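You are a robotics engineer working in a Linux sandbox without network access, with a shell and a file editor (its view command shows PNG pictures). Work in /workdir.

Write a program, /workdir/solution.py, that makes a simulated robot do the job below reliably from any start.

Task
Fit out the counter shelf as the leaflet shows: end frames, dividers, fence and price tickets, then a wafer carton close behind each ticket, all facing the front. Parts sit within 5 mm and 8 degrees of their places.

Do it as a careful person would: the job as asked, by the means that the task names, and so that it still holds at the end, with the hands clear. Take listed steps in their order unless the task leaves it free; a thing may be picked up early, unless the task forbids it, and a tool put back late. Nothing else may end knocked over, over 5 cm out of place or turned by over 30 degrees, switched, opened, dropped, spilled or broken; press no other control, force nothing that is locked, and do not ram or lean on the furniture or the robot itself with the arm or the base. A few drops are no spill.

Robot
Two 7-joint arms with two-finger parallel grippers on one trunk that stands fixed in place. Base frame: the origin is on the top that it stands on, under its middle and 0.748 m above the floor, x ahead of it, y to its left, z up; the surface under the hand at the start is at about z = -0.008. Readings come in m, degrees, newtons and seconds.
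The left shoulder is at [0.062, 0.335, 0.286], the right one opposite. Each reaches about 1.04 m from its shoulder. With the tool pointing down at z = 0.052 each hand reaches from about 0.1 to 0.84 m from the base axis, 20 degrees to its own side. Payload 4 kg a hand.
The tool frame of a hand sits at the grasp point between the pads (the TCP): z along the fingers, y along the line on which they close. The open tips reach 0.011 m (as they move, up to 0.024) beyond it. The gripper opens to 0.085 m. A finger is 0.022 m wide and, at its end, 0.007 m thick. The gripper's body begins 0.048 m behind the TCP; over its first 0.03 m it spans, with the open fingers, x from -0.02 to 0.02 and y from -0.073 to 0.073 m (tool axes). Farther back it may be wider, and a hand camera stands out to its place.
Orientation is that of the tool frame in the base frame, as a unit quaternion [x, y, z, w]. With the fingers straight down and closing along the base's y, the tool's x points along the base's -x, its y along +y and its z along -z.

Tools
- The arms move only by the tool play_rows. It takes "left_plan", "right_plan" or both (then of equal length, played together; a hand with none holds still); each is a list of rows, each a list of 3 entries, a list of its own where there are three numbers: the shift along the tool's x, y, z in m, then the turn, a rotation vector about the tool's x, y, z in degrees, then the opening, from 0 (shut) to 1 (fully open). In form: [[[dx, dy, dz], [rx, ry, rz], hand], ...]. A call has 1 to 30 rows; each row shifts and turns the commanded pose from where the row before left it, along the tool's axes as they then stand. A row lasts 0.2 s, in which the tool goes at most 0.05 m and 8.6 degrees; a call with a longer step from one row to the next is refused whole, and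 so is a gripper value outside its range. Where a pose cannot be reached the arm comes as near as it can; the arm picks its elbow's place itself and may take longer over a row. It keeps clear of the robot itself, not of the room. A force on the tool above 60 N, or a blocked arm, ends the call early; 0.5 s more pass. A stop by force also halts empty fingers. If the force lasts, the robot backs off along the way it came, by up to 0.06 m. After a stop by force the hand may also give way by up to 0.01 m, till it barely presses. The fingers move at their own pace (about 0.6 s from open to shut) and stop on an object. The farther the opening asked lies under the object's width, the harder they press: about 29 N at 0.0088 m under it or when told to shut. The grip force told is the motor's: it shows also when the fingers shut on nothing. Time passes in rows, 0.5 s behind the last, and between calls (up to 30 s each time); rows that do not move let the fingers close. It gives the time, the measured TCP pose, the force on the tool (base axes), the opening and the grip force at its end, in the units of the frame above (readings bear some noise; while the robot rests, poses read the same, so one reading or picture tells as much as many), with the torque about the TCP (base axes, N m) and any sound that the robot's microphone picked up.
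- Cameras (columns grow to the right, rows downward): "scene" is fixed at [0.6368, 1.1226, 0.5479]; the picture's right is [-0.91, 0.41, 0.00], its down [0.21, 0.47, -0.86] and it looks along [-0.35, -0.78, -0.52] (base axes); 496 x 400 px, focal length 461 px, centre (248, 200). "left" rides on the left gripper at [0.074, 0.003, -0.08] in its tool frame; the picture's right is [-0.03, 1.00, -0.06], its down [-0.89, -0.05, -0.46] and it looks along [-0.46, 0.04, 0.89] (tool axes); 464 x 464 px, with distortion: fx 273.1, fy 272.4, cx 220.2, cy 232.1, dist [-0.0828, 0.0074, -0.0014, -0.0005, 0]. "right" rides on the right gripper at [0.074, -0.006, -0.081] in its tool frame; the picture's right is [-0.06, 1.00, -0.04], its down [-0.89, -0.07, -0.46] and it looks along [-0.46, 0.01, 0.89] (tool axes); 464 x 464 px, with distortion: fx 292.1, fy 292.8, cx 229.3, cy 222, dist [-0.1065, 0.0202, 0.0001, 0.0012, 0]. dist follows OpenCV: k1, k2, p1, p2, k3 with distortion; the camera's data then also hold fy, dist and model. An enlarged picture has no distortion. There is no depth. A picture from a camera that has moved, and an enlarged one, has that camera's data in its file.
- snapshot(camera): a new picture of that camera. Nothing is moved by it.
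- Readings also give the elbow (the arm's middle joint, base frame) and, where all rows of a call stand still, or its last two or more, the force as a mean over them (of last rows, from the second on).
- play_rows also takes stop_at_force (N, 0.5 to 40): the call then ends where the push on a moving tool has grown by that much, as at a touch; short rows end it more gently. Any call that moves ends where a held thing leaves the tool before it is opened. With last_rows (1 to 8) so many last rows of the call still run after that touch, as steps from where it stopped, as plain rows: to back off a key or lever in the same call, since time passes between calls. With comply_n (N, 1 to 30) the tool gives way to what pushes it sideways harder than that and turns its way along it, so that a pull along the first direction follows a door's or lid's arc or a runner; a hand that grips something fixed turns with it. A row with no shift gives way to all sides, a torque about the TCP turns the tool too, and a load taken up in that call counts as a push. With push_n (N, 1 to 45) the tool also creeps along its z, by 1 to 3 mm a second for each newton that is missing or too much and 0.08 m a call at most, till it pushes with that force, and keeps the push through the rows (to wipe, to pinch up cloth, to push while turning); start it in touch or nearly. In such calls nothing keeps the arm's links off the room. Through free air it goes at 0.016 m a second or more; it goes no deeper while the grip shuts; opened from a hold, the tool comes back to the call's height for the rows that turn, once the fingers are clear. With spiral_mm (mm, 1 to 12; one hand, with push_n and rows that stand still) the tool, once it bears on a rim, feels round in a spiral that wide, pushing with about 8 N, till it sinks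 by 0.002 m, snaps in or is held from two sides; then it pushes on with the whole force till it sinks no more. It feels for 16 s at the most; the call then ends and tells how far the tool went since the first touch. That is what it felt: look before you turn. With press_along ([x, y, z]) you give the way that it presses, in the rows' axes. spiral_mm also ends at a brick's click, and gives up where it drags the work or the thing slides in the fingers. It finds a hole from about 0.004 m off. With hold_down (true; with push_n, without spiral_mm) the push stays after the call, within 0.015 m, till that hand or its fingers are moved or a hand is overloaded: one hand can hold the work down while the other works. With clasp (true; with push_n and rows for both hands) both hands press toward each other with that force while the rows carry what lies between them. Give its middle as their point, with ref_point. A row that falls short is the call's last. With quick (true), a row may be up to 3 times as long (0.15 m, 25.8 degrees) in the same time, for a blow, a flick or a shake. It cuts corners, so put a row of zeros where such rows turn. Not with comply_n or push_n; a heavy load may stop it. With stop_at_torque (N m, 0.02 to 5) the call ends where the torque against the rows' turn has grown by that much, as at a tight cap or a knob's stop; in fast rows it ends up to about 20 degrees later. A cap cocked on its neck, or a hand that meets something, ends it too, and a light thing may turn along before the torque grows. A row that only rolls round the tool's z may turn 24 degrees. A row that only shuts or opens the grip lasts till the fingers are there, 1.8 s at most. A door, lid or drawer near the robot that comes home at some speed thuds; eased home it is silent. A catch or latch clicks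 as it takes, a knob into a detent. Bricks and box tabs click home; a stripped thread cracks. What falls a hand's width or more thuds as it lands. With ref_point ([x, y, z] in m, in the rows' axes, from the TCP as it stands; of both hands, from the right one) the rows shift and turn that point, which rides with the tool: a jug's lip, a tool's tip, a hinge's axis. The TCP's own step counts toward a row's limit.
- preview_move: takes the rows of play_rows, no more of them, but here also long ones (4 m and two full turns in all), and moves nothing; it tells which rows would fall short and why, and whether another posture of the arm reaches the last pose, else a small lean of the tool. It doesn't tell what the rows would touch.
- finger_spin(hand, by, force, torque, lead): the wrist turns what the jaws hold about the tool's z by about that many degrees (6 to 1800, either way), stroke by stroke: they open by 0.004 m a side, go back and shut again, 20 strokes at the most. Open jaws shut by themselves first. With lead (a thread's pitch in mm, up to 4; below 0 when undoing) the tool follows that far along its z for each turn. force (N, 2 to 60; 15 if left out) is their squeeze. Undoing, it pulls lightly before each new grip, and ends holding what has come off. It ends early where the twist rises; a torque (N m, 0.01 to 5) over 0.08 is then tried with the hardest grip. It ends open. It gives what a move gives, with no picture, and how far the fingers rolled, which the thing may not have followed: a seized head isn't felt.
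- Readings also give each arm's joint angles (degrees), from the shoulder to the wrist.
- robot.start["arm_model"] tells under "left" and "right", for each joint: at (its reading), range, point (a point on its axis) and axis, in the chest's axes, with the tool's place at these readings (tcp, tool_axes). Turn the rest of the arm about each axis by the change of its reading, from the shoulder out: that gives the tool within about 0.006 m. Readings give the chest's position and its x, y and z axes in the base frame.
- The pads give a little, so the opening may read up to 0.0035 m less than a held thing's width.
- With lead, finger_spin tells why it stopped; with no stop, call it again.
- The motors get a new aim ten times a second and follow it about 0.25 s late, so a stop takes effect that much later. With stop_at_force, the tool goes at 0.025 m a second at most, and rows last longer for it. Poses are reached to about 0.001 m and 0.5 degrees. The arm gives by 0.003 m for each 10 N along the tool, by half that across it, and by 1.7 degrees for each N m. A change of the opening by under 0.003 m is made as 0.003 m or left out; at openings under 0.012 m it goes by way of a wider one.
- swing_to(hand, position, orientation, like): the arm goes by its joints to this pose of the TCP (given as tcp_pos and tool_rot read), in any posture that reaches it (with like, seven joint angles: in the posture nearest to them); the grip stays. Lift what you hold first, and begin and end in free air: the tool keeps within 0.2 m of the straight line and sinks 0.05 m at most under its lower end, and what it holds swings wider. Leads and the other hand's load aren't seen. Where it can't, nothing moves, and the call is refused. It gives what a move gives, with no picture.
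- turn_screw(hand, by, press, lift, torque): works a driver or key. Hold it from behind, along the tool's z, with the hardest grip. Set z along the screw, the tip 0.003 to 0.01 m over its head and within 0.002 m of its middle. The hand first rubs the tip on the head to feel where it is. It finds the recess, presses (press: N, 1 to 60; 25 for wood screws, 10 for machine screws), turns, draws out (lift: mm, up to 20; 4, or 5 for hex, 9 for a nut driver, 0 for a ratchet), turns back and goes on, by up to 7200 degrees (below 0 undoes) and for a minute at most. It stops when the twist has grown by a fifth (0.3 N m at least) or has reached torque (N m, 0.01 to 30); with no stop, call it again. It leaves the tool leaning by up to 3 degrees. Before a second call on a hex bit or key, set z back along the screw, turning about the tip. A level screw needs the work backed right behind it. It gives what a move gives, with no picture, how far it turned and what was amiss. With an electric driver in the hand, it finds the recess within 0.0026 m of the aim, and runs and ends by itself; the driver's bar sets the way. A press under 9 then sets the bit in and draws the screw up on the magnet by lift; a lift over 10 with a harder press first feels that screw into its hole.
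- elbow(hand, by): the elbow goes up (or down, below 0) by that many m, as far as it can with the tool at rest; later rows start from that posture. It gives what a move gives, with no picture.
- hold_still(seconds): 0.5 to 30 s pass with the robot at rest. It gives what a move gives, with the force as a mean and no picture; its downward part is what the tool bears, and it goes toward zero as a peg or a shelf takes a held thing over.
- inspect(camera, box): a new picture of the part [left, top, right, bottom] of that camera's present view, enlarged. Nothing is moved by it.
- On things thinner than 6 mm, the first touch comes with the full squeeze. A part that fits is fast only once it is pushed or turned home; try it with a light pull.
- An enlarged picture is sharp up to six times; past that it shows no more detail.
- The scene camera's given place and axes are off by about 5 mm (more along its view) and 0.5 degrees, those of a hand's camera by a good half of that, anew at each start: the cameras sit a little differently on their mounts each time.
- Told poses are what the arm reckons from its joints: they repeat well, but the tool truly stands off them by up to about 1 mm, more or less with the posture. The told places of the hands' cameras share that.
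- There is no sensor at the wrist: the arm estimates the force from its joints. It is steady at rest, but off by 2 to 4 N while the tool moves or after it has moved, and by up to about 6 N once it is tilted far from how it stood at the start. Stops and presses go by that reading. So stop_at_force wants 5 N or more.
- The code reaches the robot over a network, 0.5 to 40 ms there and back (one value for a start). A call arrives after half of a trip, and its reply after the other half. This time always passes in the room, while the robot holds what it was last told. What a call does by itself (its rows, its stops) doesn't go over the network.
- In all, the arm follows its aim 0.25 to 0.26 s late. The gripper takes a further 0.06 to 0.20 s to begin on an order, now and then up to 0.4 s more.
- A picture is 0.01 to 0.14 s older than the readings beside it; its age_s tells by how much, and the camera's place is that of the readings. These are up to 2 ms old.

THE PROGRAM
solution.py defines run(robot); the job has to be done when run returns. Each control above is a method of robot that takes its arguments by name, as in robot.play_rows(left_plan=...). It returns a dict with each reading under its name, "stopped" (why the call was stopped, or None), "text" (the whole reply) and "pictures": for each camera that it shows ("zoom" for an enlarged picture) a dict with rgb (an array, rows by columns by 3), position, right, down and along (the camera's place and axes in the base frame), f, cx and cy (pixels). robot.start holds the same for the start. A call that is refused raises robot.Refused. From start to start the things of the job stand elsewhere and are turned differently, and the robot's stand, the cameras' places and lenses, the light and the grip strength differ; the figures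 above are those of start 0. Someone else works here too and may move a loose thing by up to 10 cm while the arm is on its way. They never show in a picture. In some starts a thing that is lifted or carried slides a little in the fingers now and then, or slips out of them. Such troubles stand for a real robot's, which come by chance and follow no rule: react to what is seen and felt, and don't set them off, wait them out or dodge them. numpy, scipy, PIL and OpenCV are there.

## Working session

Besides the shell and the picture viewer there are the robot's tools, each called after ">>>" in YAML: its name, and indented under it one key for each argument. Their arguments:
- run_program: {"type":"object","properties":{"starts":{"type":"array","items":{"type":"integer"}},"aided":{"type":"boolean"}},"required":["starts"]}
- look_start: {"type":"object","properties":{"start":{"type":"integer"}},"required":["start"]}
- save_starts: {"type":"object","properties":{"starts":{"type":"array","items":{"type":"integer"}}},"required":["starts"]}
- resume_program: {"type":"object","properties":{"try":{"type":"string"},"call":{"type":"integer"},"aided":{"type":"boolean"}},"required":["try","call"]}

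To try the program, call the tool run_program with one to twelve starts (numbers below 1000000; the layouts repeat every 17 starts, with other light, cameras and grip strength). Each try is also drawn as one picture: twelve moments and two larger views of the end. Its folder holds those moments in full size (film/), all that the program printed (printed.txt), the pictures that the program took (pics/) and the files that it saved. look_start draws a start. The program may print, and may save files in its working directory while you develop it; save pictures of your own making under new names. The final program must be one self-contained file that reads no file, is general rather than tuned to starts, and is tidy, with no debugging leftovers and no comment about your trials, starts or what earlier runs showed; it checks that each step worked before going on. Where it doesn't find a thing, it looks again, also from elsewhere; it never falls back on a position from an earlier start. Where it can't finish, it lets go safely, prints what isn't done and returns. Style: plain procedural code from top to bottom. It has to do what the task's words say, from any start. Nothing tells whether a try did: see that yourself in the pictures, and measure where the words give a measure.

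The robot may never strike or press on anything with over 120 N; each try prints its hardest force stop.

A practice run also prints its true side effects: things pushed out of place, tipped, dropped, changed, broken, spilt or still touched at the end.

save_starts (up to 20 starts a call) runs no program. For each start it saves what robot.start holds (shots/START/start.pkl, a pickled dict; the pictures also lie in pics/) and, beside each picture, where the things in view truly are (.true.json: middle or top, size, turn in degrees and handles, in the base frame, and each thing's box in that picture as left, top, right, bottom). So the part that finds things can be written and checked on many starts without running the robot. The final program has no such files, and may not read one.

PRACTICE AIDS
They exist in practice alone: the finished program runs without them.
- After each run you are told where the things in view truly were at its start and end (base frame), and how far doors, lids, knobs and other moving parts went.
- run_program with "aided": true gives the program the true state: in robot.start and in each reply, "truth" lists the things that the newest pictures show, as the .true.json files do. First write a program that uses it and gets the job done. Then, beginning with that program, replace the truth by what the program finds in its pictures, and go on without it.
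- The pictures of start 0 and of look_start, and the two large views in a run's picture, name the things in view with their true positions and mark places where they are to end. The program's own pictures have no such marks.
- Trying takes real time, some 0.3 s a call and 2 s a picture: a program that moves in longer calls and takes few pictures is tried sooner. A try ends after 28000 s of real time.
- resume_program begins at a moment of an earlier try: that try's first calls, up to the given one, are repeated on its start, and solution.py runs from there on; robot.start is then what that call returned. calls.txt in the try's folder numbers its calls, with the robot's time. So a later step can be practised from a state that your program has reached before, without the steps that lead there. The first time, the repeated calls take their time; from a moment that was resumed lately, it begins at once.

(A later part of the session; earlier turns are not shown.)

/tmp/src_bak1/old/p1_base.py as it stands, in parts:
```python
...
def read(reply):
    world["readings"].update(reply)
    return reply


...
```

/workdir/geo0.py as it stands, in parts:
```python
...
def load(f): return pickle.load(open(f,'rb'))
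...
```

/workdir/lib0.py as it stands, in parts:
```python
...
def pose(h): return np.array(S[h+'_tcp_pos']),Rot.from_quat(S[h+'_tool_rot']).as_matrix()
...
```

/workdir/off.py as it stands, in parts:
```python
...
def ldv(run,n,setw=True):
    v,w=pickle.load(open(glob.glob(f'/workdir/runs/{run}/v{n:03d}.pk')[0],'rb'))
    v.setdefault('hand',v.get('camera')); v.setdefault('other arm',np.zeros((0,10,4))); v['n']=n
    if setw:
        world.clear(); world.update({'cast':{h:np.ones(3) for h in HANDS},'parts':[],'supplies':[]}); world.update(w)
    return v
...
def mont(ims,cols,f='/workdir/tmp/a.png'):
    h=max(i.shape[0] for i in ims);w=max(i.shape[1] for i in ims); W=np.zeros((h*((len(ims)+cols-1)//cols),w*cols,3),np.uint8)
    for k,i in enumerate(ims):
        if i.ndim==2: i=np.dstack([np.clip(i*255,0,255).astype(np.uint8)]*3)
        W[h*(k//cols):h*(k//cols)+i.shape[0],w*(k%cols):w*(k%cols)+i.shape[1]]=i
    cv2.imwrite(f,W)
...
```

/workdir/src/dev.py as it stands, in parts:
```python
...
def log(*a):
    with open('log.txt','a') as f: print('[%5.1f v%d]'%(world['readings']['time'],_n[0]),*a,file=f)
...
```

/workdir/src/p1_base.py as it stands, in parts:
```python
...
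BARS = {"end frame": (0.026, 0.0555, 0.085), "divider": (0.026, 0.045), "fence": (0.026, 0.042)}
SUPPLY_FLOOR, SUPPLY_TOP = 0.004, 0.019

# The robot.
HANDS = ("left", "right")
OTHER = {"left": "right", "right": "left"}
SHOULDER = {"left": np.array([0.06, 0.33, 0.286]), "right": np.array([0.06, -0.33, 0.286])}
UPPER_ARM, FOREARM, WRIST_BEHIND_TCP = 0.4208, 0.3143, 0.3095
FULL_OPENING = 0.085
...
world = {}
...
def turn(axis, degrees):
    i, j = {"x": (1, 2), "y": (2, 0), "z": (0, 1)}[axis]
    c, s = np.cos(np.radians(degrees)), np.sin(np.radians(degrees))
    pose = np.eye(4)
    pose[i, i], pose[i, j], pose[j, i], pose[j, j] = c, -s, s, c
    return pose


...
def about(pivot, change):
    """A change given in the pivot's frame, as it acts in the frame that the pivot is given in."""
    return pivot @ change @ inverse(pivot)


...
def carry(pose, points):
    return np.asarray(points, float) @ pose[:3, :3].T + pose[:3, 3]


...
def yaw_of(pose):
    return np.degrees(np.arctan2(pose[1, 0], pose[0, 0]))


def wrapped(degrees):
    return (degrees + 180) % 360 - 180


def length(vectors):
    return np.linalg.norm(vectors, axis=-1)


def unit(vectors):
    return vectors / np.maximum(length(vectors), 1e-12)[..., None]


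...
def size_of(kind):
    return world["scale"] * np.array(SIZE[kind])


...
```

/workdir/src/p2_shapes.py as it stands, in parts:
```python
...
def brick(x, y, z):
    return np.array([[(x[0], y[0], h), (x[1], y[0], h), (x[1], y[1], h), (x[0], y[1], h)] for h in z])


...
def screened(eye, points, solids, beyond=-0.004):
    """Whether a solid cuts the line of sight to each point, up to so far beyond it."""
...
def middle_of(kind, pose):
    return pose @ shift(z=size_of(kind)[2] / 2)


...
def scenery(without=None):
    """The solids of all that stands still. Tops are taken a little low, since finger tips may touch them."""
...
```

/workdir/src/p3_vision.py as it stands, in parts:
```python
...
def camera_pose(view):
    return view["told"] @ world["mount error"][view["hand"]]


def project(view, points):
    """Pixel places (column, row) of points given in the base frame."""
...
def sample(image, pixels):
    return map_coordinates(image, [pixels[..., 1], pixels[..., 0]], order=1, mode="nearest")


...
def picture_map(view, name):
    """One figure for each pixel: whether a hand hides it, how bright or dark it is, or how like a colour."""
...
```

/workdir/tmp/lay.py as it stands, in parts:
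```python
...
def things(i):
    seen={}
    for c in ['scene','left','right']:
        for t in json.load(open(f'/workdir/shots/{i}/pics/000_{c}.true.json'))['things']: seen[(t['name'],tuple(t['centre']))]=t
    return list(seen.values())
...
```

View /workdir/tmp/a.png

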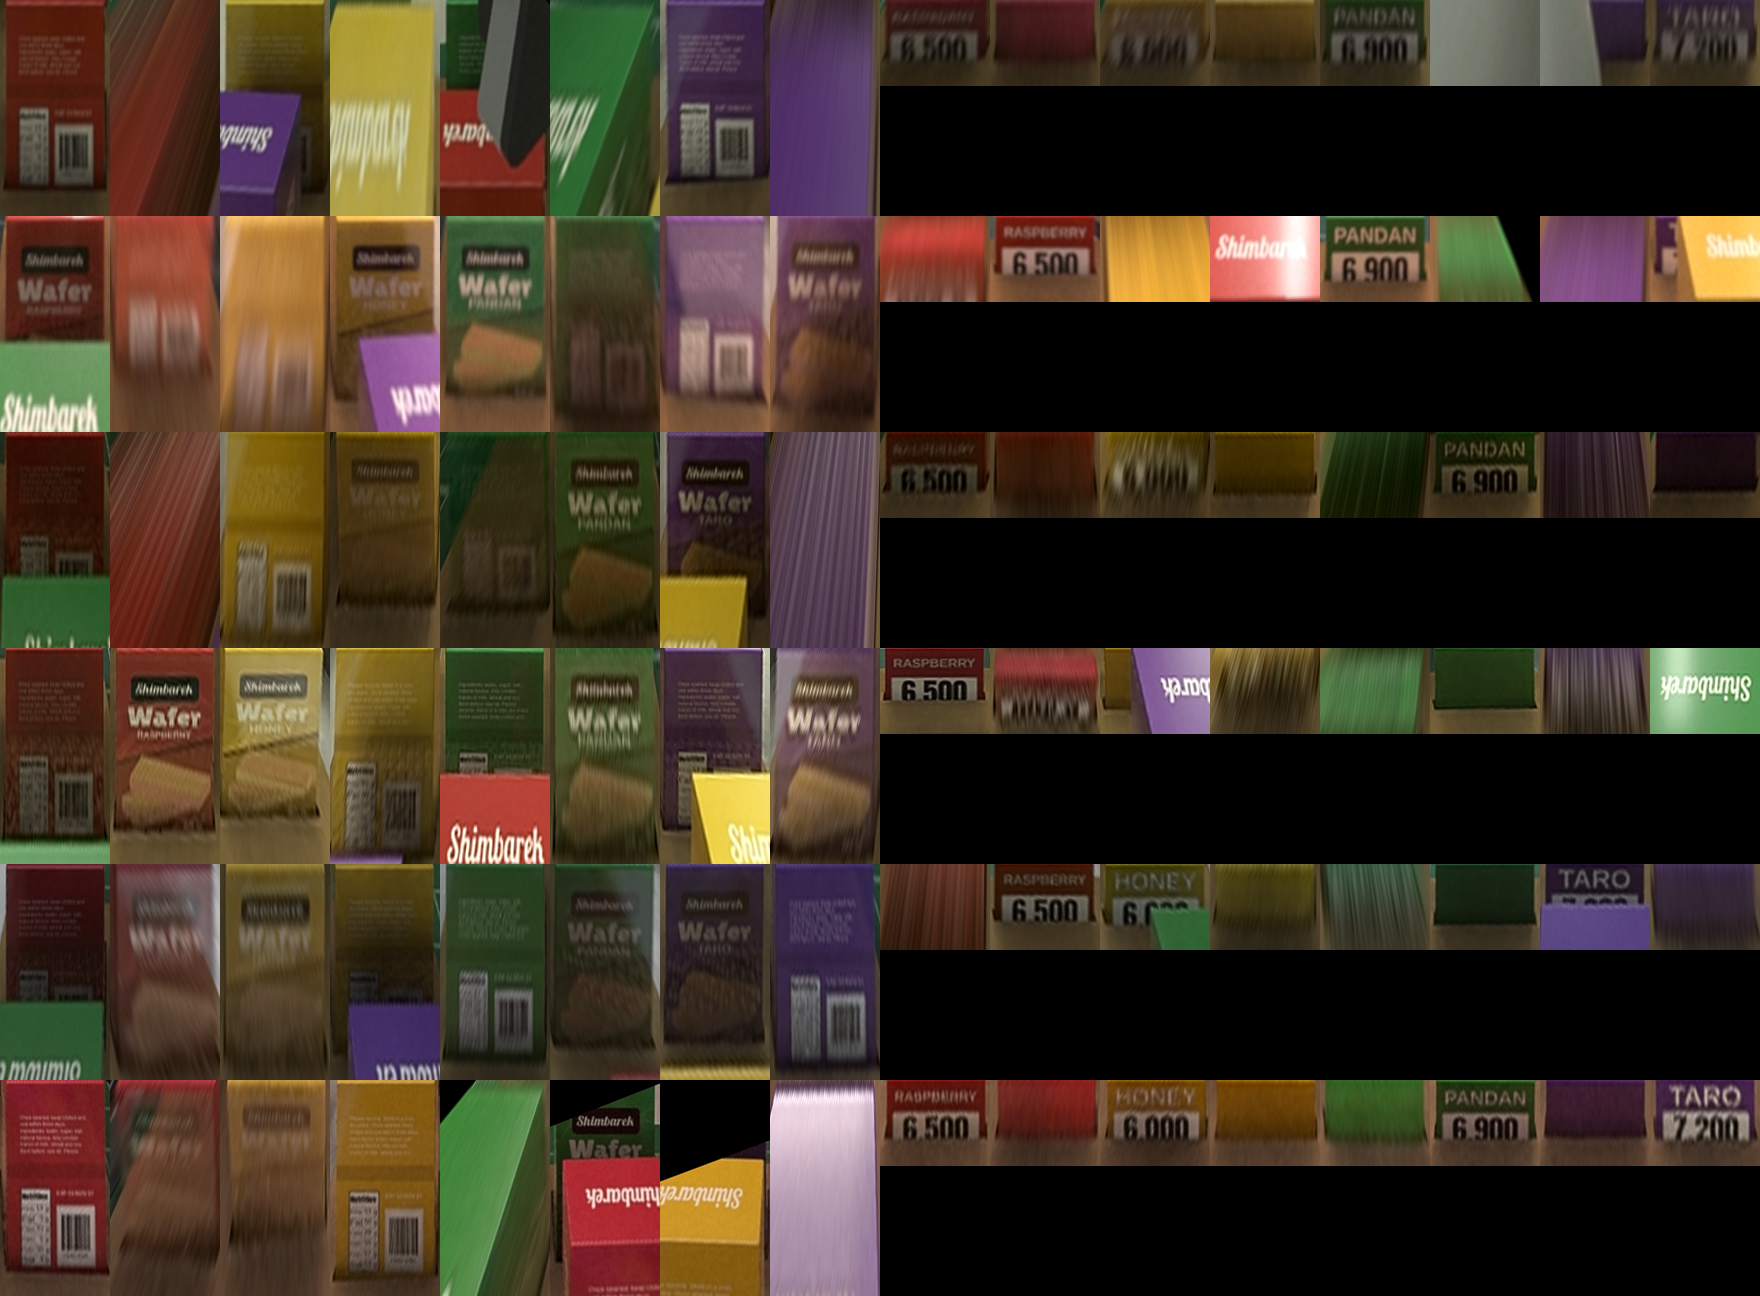

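```bash
cd /workdir; python3 - <<'E'
s=open('src/p1_base.py').read()
s=s.replace('''SUPPLY_FLOOR, SUPPLY_TOP = 0.004, 0.019
''','''SUPPLY_FLOOR, SUPPLY_TOP = 0.004, 0.019
# Prints on a front (-1) or back (1): their span across and up as shares of the face, and how pale they are.
PRINTS = {"ticket": ((-1, -0.42, 0.42, 0.1, 0.62, 1.0), (-1, -0.38, 0.38, 0.74, 0.9, 0.35)),
          "carton": ((-1, -0.31, 0.31, 0.77, 0.87, 0.9), (-1, -0.36, 0.36, 0.62, 0.72, 0.55),
                     (-1, -0.33, 0.36, 0.18, 0.43, 0.7), (1, 0.11, 0.41, 0.13, 0.49, 0.9),
                     (1, -0.38, 0.0, 0.15, 0.42, 0.9))}
''')
open('src/p1_base.py','w').write(s)
s=open('src/p3_vision.py').read()
s+='''

def print_misfit(part, pose, views):
    """How badly the prints of a box at this pose agree with the pale patches seen on it."""
    x, z = np.meshgrid(np.linspace(-0.46, 0.46, 47), np.linspace(0.06, 0.94, 45))
    solids, misfit = scenery(without=part), 0.0
    for side, view in itertools.product((-1, 1), views):
        points = carry(pose, np.stack([x, 0 * x + side / 2, z], -1) * size_of(part["kind"]))
        eye, pixels = camera_pose(view)[:3, 3], project(view, points)
        facing = side * pose[:3, 1] @ unit(eye - points.mean((0, 1)))
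        if facing > 0.2:
            covered = screened(eye, points.reshape(-1, 3), np.vstack([solids, view["other arm"]])).reshape(x.shape)
            seen = ~covered & (sample(picture_map(view, "hidden"), pixels) == 0)
            colour = cv2.blur(sample(picture_map(view, part["colour"]), pixels), (3, 3)) * seen
            plain = np.maximum(colour[:, :2].max(1), colour[:, -2:].max(1))[:, None] + 1e-6
            expected = sum(pale * ((left < x) & (x < right) & (low < z) & (z < high))
                           for face, left, right, low, high, pale in PRINTS[part["kind"]] if face == side)
            weights = seen * min(2 * facing - 0.4, 1) * np.minimum(plain / 0.2, 1) ** 2
            misfit += (weights * (np.clip(1 - colour / plain, 0, 1) - expected) ** 2).mean()
    return misfit
'''
open('src/p3_vision.py','w').write(s)
E
cat > tmp/t5.py <<'E'
exec(open('/workdir/off.py').read())
sys.path.insert(0,'/workdir/tmp'); from lay import things
for n in (4,7,12,27,45,118):
    T=things(n%17)
    run='014_start%d'%n; I=[ldv(run,k) for k in range(20,26)]; world['parts']=pickle.load(open('/workdir/tmp/parts_%s.pk'%run,'rb'))
    world['supplies']=[brick((-1,1),(-1,1),(-1,world['counter']+SUPPLY_TOP))]
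    for p in world['parts']:
        t=min(T,key=lambda t:length(t['centre']-middle_of(p['kind'],p['pose'])[:3,3]))
        P=p['pose']@turn('z',180*(abs(wrapped(yaw_of(p['pose'])-t['yaw']))>90))
        m=np.array([print_misfit(p,about(middle_of(p['kind'],P),F)@P,I) for F in(np.eye(4),turn('z',180),turn('x',180),turn('y',180))])
        print(n,p['kind'],p['colour'],t['name'][:8],round(t['yaw']),m[0].round(3),(m[1:]-m[0]).round(3))
E
python3 tmp/t5.py
```

```text
4 carton red raspberr 42 0.041 [0.071 0.116 0.272]
4 carton yellow honey wa 42 0.065 [0.028 0.033 0.124]
4 carton green pandan w 42 0.004 [-0.    -0.001 -0.   ]
4 carton purple taro waf 40 0.059 [0.049 0.117 0.24 ]
4 ticket red red pric 42 0.01 [0.032 0.043 0.024]
4 ticket yellow yellow p 42 0.006 [0.067 0.098 0.   ]
4 ticket green green pr 42 0.002 [ 0.001  0.001 -0.001]
4 ticket purple purple p 42 0.0 [0.011 0.024 0.   ]
7 carton red raspberr 43 0.07 [0.092 0.013 0.006]
7 carton yellow honey wa 43 0.046 [0.083 0.056 0.027]
7 carton green pandan w 43 0.028 [0.025 0.013 0.003]
7 carton purple taro waf -135 0.054 [0.029 0.027 0.064]
7 ticket red red pric 43 0.075 [0.296 0.296 0.222]
7 ticket yellow yellow p 43 0.056 [0.032 0.032 0.023]
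7 ticket green green pr 43 0.103 [ 0.082  0.082 -0.069]
7 ticket purple purple p 43 0.031 [ 0.023  0.023 -0.007]
12 carton red raspberr 38 0.031 [0.02  0.027 0.073]
12 carton yellow honey wa 38 0.003 [0.006 0.008 0.017]
12 carton green pandan w -142 0.002 [ 0.002 -0.    -0.   ]
12 carton purple taro waf -142 0.077 [ 0.067 -0.019 -0.007]
12 ticket red red pric 38 0.005 [0.016 0.016 0.02 ]
12 ticket yellow yellow p -142 0.005 [0.111 0.153 0.   ]
12 ticket green green pr 38 0.015 [ 0.015  0.015 -0.01 ]
12 ticket purple purple p -142 0.003 [ 0.014  0.036 -0.   ]
27 carton red raspberr 39 0.029 [0.039 0.03  0.056]
27 carton yellow honey wa 39 0.056 [0.056 0.022 0.063]
27 carton green pandan w -141 0.081 [-0.019 -0.028 -0.026]
27 carton purple taro waf -141 0.047 [-0.     0.003  0.02 ]
27 ticket red yellow p -141 0.35 [-0.266 -0.005 -0.   ]
27 ticket yellow yellow p -141 0.002 [ 0.062  0.08  -0.   ]
27 ticket green yellow p -141 0.005 [0.058 0.12  0.   ]
27 ticket purple delivery -141 0.004 [ 0.012  0.029 -0.   ]
45 carton red raspberr 52 0.008 [0.021 0.018 0.046]
45 carton yellow honey wa 52 0.016 [0.014 0.009 0.037]
45 carton green pandan w 52 0.003 [0.005 0.005 0.011]
45 carton purple taro waf 52 0.015 [0.013 0.008 0.027]
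45 ticket red yellow p 52 0.027 [0.091 0.091 0.099]
45 ticket yellow yellow p 52 0.042 [0.053 0.053 0.043]
45 ticket green yellow p 52 0.034 [-0.03  -0.03   0.038]
45 ticket purple delivery -128 0.04 [-0.021 -0.021 -0.   ]
118 carton red raspberr 49 0.045 [0.058 0.092 0.219]
118 carton yellow honey wa 47 0.038 [0.045 0.066 0.168]
118 carton green pandan w -132 0.043 [0.103 0.016 0.048]
118 carton purple taro waf 48 0.03 [ 0.004 -0.004  0.019]
118 ticket red red pric 48 0.032 [0.141 0.143 0.096]
118 ticket yellow yellow p -132 0.017 [0.175 0.214 0.013]
118 ticket green purple p -132 0.042 [-0.02  -0.035  0.   ]
118 ticket purple purple p -132 0.024 [ 0.087  0.135 -0.009]
```

```bash
cd /workdir; cat > tmp/t6.py <<'E'
exec(open('/workdir/off.py').read())
sys.path.insert(0,'/workdir/tmp'); from lay import things
import matplotlib; matplotlib.use('Agg'); import matplotlib.pyplot as plt
E
python3 tmp/t6.py 2>&1 | tail -1; cat > tmp/t6.py <<'E'
exec(open('/workdir/off.py').read())
sys.path.insert(0,'/workdir/tmp'); from lay import things
out=[]
for n in (4,7,12,27,45,118):
    T=things(n%17)
    run='014_start%d'%n; I=[ldv(run,k) for k in range(20,26)]; world['parts']=pickle.load(open('/workdir/tmp/parts_%s.pk'%run,'rb'))
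    world['supplies']=[brick((-1,1),(-1,1),(-1,world['counter']+SUPPLY_TOP))]
    for part in world['parts']:
        p=part; pose=p['pose']; s=size_of(p['kind'])
        x, z = np.meshgrid(np.linspace(-0.42, 0.42, 51), np.linspace(0.94, 0.06, 45))
        for side, view in itertools.product((-1, 1), I):
            points = carry(pose, np.stack([x, 0 * x + side / 2, z], -1) * s)
            eye, pixels = camera_pose(view)[:3, 3], project(view, points)
            facing = side * pose[:3, 1] @ unit(eye - points.mean((0, 1)))
            if facing>0.22:
                covered = screened(eye, points.reshape(-1, 3), np.vstack([scenery(part), view["other arm"]])).reshape(x.shape)
                seen = ~covered & (sample(picture_map(view, "hidden"), pixels) == 0)
                if seen.mean()<0.2: continue
                seen=cv2.erode(seen.astype(np.uint8),np.ones((5,7),np.uint8))
                rgb=np.dstack([sample(view['rgb'][...,c].astype(np.float32),pixels) for c in range(3)])
                L=np.log(rgb+15)
                b=length(cv2.GaussianBlur(L,(0,0),sigmaX=1,sigmaY=1.2)-cv2.GaussianBlur(L,(0,0),sigmaX=5,sigmaY=1.2))*seen
                r=b.sum(1)/np.maximum(seen.sum(1),1)
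                im=np.zeros((45,51+40,3),np.uint8); im[:,:51]=rgb[...,::-1]
                for k in range(45): im[k,51:51+int(min(r[k]*200,39))]=255
                im[:,61]=(0,0,255); im[:,71]=(255,0,0)
                im=cv2.resize(im,None,fx=1.5,fy=2); cv2.putText(im,'%.2f'%facing,(95,12),0,0.4,(0,255,255)); out.append((p['kind'],facing,im))
out.sort(key=lambda e:e[:2]); mont([e[2] for e in out],13)
E
python3 tmp/t6.py
```

```text
ModuleNotFoundError: No module named 'matplotlib'
```

View /workdir/tmp/a.png

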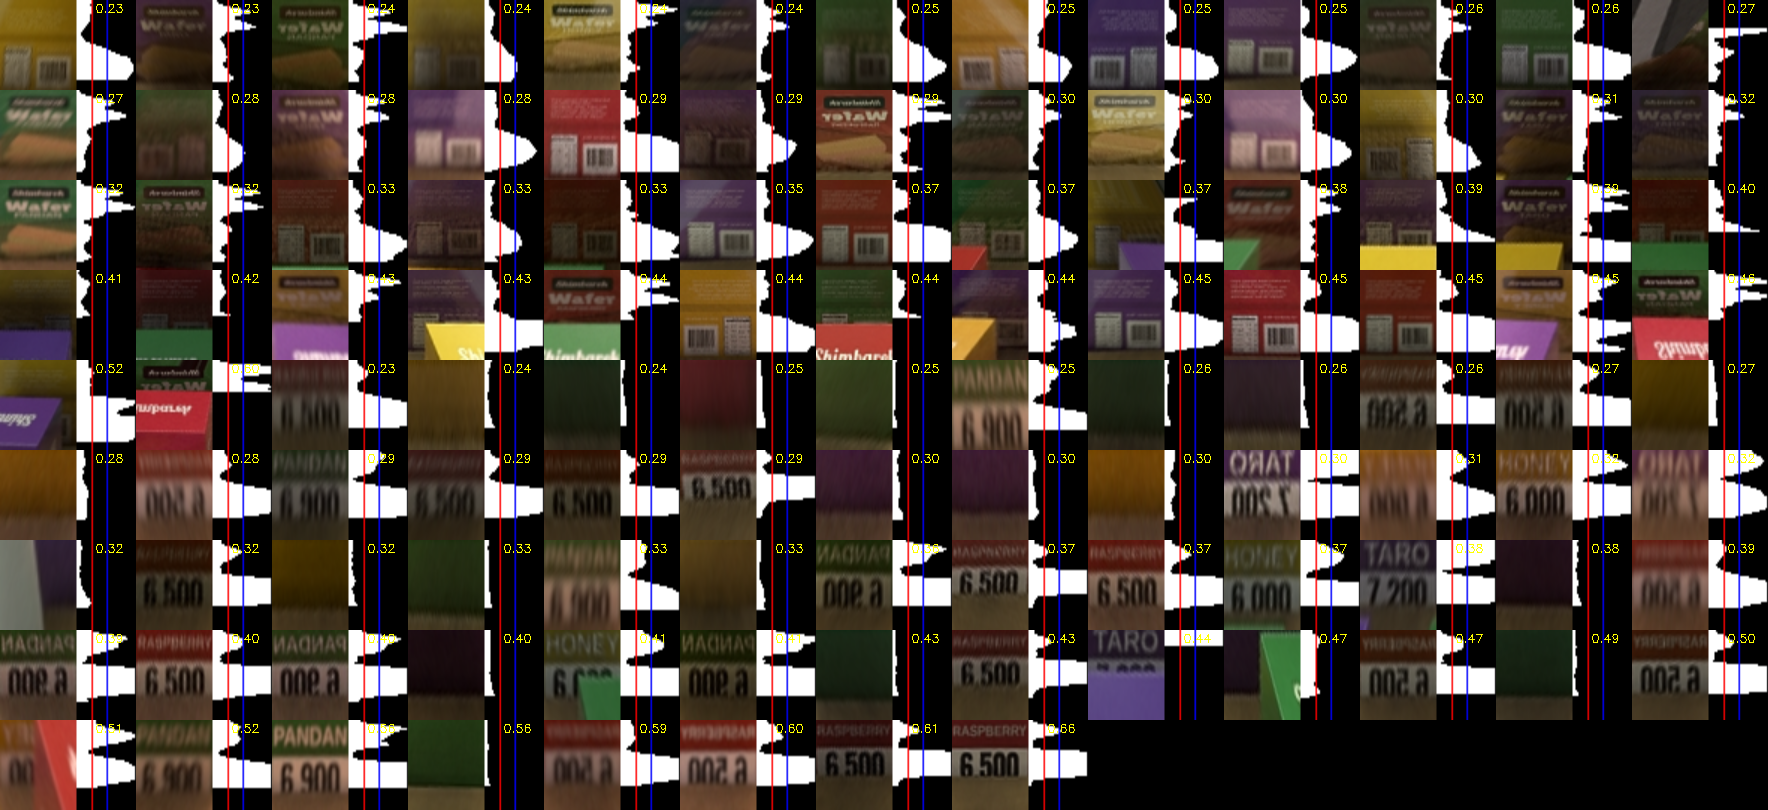

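```bash
cd /workdir; python3 - <<'E'
s=open('src/p1_base.py').read()
a=s.index('# Prints on a front'); b=s.index('\n# The robot.')
s=s[:a]+'''# Bands of print on a front (-1) or back (1): from and to what share of the height, how busy, how light.
PRINTS = {("ticket", -1): ((0.22, 0.56, 1.0, 0), (0.72, 0.9, 0.7, 0)), ("ticket", 1): (),
          ("carton", -1): ((0.1, 0.6, 0.25, 0), (0.6, 0.73, 0.7, 1), (0.76, 0.88, 0.7, -1)),
          ("carton", 1): ((0.14, 0.48, 0.9, 0), (0.6, 0.88, 0.3, 0))}
'''+s[b:]
open('src/p1_base.py','w').write(s)
s=open('src/p3_vision.py').read()
s=s[:s.index('def print_misfit')]+'''def print_misfit(part, pose, views):
    """How badly the bands of print on a box at this pose agree with the pictures."""
    heights = np.linspace(0.07, 0.93, 44)
    x, z = np.meshgrid(np.linspace(-0.41, 0.41, 50), heights)
    solids, misfit = scenery(without=part), 0.0
    for side, view in itertools.product((-1, 1), views):
        points = carry(pose, np.stack([x, 0 * x + side / 2, z], -1) * size_of(part["kind"]))
        eye, pixels = camera_pose(view)[:3, 3], project(view, points)
        covered = screened(eye, points.reshape(-1, 3), np.vstack([solids, view["other arm"]])).reshape(x.shape)
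        seen = maximum_filter1d((covered + sample(picture_map(view, "hidden"), pixels)).max(1), 7) == 0
        face = np.log(15 + np.dstack([sample(view["rgb"][..., i] * 1.0, pixels) for i in range(3)]))
        fine, coarse = (cv2.GaussianBlur(face, (0, 0), sigmaX=sigma, sigmaY=1.2) for sigma in (1, 5))
        busy = np.clip(np.log2(length(fine - coarse).mean(1) / 0.025 + 1e-6) / 3, 0, 1)
        tone = fine.mean((1, 2))
        light = np.clip((tone - gaussian_filter1d(tone * seen, 6) / gaussian_filter1d(seen + 1e-6, 6)) / 0.1, -1, 1)
        for low, high, how_busy, how_light in PRINTS[part["kind"], side]:
            band = (low < heights) & (heights < high)
            busy, light = busy - how_busy * band, light - how_light * band
        facing = side * pose[:3, 1] @ unit(eye - points.mean((0, 1)))
        misfit += np.clip(2.5 * facing - 0.4, 0, 1) * (seen * (busy ** 2 + 0.5 * light ** 2)).mean()
    return misfit
'''
open('src/p3_vision.py','w').write(s)
E
python3 tmp/t5.py
```

```text
4 carton red raspberr 42 0.389 [0.617 0.117 0.525]
4 carton yellow honey wa 42 0.099 [ 0.323 -0.003  0.157]
4 carton green pandan w 42 0.05 [0.125 0.014 0.105]
4 carton purple taro waf 40 0.367 [0.622 0.056 0.5  ]
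4 ticket red red pric 42 0.143 [0.231 0.23  0.129]
4 ticket yellow yellow p 42 0.02 [0.246 0.239 0.016]
4 ticket green green pr 42 0.115 [0.161 0.161 0.114]
4 ticket purple purple p 42 0.018 [0.084 0.083 0.026]
7 carton red raspberr 43 0.173 [0.174 0.125 0.16 ]
7 carton yellow honey wa 43 0.147 [0.221 0.258 0.225]
7 carton green pandan w 43 0.248 [0.307 0.077 0.142]
7 carton purple taro waf -135 0.225 [0.307 0.01  0.227]
7 ticket red red pric 43 0.571 [0.555 0.555 0.455]
7 ticket yellow yellow p 43 0.075 [0.203 0.203 0.135]
7 ticket green green pr 43 0.796 [0.926 0.926 0.832]
7 ticket purple purple p 43 0.099 [0.247 0.247 0.129]
12 carton red raspberr 38 0.176 [0.455 0.053 0.314]
12 carton yellow honey wa 38 0.05 [0.087 0.016 0.071]
12 carton green pandan w -142 0.053 [0.069 0.017 0.038]
12 carton purple taro waf -142 0.217 [0.188 0.095 0.136]
12 ticket red red pric 38 0.201 [0.233 0.233 0.198]
12 ticket yellow yellow p -142 0.012 [0.261 0.258 0.   ]
12 ticket green green pr 38 0.363 [0.507 0.507 0.368]
12 ticket purple purple p -142 0.037 [ 0.428  0.454 -0.   ]
27 carton red raspberr 39 0.205 [0.329 0.121 0.176]
27 carton yellow honey wa 39 0.224 [0.303 0.091 0.214]
27 carton green pandan w -141 0.201 [ 0.383 -0.017  0.255]
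27 carton purple taro waf -141 0.181 [0.452 0.003 0.27 ]
27 ticket red yellow p -141 2.081 [-0.389 -0.448 -0.   ]
27 ticket yellow yellow p -141 0.006 [0.078 0.074 0.   ]
27 ticket green yellow p -141 0.036 [ 0.688  0.672 -0.   ]
27 ticket purple delivery -141 0.007 [ 0.123  0.115 -0.   ]
45 carton red raspberr 52 0.077 [ 0.242 -0.004  0.158]
45 carton yellow honey wa 52 0.093 [ 0.25  -0.002  0.137]
45 carton green pandan w 52 0.169 [0.259 0.068 0.151]
45 carton purple taro waf 52 0.154 [0.207 0.07  0.123]
45 ticket red yellow p 52 0.67 [0.667 0.667 0.579]
45 ticket yellow yellow p 52 0.14 [0.179 0.179 0.122]
45 ticket green yellow p 52 0.781 [-0.742 -0.742  0.016]
45 ticket purple delivery -128 0.464 [-0.261 -0.126 -0.   ]
118 carton red raspberr 49 0.271 [0.49  0.118 0.401]
118 carton yellow honey wa 47 0.169 [0.34  0.058 0.322]
118 carton green pandan w -132 0.31 [0.166 0.039 0.112]
118 carton purple taro waf 48 0.285 [ 0.444 -0.033  0.276]
118 ticket red red pric 48 0.354 [0.44  0.441 0.323]
118 ticket yellow yellow p -132 0.157 [0.368 0.369 0.096]
118 ticket green purple p -132 0.927 [-0.552 -0.188 -0.001]
118 ticket purple purple p -132 0.172 [0.439 0.44  0.085]
```

```bash
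cd /workdir; cat > tmp/t7.py <<'E'
exec(open('/workdir/off.py').read())
src=open('/workdir/src/p3_vision.py').read(); src=src[src.index('def print_misfit'):].replace('def print_misfit','def pm').replace("        for low, high, how_busy","        REC.append((part['kind'],side,side * pose[:3, 1] @ unit(eye - points.mean((0, 1))),seen,busy,light))\n        for low, high, how_busy"); exec(src); REC=[]
for n in (4,7,12,27,45,118):
    run='014_start%d'%n; I=[ldv(run,k) for k in range(20,26)]; world['parts']=pickle.load(open('/workdir/tmp/parts_%s.pk'%run,'rb'))
    world['supplies']=[brick((-1,1),(-1,1),(-1,world['counter']+SUPPLY_TOP))]
    for p in world['parts']:
        P=min([p['pose'],p['pose']@turn('z',180)],key=lambda P:print_misfit(p,P,I)); pm(p,P,I)
T=[np.linspace(0.07,0.93,44)]
for k in PRINTS:
    R=[r for r in REC if r[:2]==k and r[2]>0.28]; w=np.array([r[3] for r in R])+1e-9
    T+=[w.sum(0)]+[(w*np.array([r[i] for r in R])).sum(0)/w.sum(0) for i in(4,5)]
np.set_printoptions(precision=2); print(list(PRINTS)); print(np.array(T).T)
E
python3 tmp/t7.py
```

```text
[('ticket', -1), ('ticket', 1), ('carton', -1), ('carton', 1)]
[[ 0.07  0.    0.07  0.63  0.    0.21  1.    0.    0.41  0.65  0.    0.37  0.25]
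 [ 0.09  0.    0.08  0.6   0.    0.21  1.    0.    0.41  0.62  0.    0.38  0.2 ]
 [ 0.11  0.    0.08  0.55  0.    0.21  1.    0.    0.39  0.53  0.    0.43  0.1 ]
 [ 0.13  0.    0.09  0.49  0.    0.21  1.    0.    0.4   0.24  0.    0.48  0.05]
 [ 0.15  0.    0.09  0.45  0.    0.22  1.    4.    0.26 -0.57 11.    0.57 -0.89]
 [ 0.17  0.    0.1   0.42  0.    0.23  1.    5.    0.3  -0.75 13.    0.7  -0.64]
 [ 0.19  0.    0.13  0.38  0.    0.24  0.99  6.    0.24 -0.94 13.    0.77 -0.56]
 [ 0.21  0.    0.18  0.34  0.    0.25  0.98  6.    0.2  -0.92 13.    0.84 -0.45]
 [ 0.23  0.    0.23  0.31  0.    0.27  0.88  8.    0.15 -0.74 13.    0.88 -0.17]
 [ 0.25  0.    0.31  0.27  0.    0.28  0.83  8.    0.14 -0.28 14.    0.9  -0.01]
 [ 0.27  3.    0.4   0.21  1.    0.16  1.    8.    0.13  0.07 14.    0.91  0.06]
 [ 0.29 11.    0.84 -0.41  4.    0.12  0.64  8.    0.1   0.28 14.    0.93  0.11]
 [ 0.31 23.    0.76 -0.25  7.    0.1   0.06  8.    0.12  0.44 14.    0.94  0.21]
 [ 0.33 27.    0.81 -0.42 11.    0.07 -0.36  8.    0.21  0.56 14.    0.94  0.39]
 [ 0.35 27.    0.82 -0.45 11.    0.05 -0.61  8.    0.26  0.63 15.    0.94  0.6 ]
 [ 0.37 27.    0.87 -0.43 11.    0.03 -0.63  8.    0.27  0.64 16.    0.93  0.73]
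 [ 0.39 27.    0.93 -0.46 11.    0.02 -0.53  8.    0.29  0.61 17.    0.9   0.86]
 [ 0.41 27.    0.96 -0.49 11.    0.01 -0.42  9.    0.32  0.47 17.    0.87  0.88]
 [ 0.43 27.    0.97 -0.47 11.    0.01 -0.3   9.    0.32  0.16 17.    0.83  0.8 ]
 [ 0.45 28.    0.99 -0.41 11.    0.01 -0.2  10.    0.36 -0.25 18.    0.78  0.63]
 [ 0.47 28.    1.   -0.31 11.    0.01 -0.11 10.    0.36 -0.64 18.    0.72  0.43]
 [ 0.49 29.    0.99 -0.15 11.    0.02 -0.04 13.    0.31 -0.78 21.    0.64  0.31]
 [ 0.51 29.    0.99  0.1  11.    0.03  0.02 13.    0.25 -0.94 23.    0.48 -0.02]
 [ 0.53 29.    0.97  0.5  11.    0.02  0.07 14.    0.19 -0.9  23.    0.29 -0.37]
 [ 0.55 29.    0.93  0.73 11.    0.02  0.1  14.    0.21 -0.76 23.    0.18 -0.7 ]
 [ 0.57 29.    0.86  0.76 11.    0.02  0.13 14.    0.29 -0.46 22.    0.16 -0.87]
 [ 0.59 29.    0.7   0.72 11.    0.02  0.14 14.    0.39 -0.05 22.    0.14 -0.92]
 [ 0.61 29.    0.46  0.68 11.    0.02  0.14 14.    0.46  0.31 22.    0.12 -0.93]
 [ 0.63 29.    0.31  0.4  11.    0.02  0.14 14.    0.59  0.68 22.    0.07 -0.87]
 [ 0.65 29.    0.25 -0.26 11.    0.01  0.13 14.    0.77  0.98 23.    0.08 -0.6 ]
 [ 0.67 29.    0.21 -0.56 11.    0.    0.12 14.    0.84  1.   23.    0.16 -0.19]
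 [ 0.69 29.    0.28 -0.77 11.    0.    0.1  15.    0.83  1.   23.    0.24  0.18]
 [ 0.71 29.    0.36 -0.8  11.    0.    0.09 15.    0.78  0.91 23.    0.28  0.38]
 [ 0.73 29.    0.44 -0.68 11.    0.    0.07 15.    0.69  0.36 23.    0.3   0.48]
 [ 0.75 29.    0.5  -0.35 11.    0.01  0.06 14.    0.56 -0.56 23.    0.29  0.54]
 [ 0.77 29.    0.57  0.1  11.    0.01  0.06 14.    0.56 -0.92 23.    0.28  0.57]
 [ 0.79 30.    0.62  0.48 11.    0.01  0.05 14.    0.68 -0.79 23.    0.27  0.57]
 [ 0.81 30.    0.65  0.74 11.    0.02  0.06 14.    0.8  -0.15 23.    0.26  0.58]
 [ 0.83 31.    0.67  0.78 11.    0.02  0.07 14.    0.83 -0.19 23.    0.24  0.52]
 [ 0.85 31.    0.67  0.74 11.    0.02  0.09 14.    0.78 -0.78 23.    0.18  0.28]
 [ 0.87 31.    0.64  0.46 11.    0.02  0.11 14.    0.62 -0.92 23.    0.08 -0.07]
 [ 0.89 31.    0.59 -0.23 11.    0.02  0.12 14.    0.4  -0.52 23.    0.06 -0.31]
 [ 0.91 31.    0.49 -0.72 11.    0.02  0.1  14.    0.17  0.35 23.    0.08 -0.38]
 [ 0.93 31.    0.44 -0.78 11.    0.02  0.09 14.    0.1   0.59 23.    0.08 -0.39]]
```

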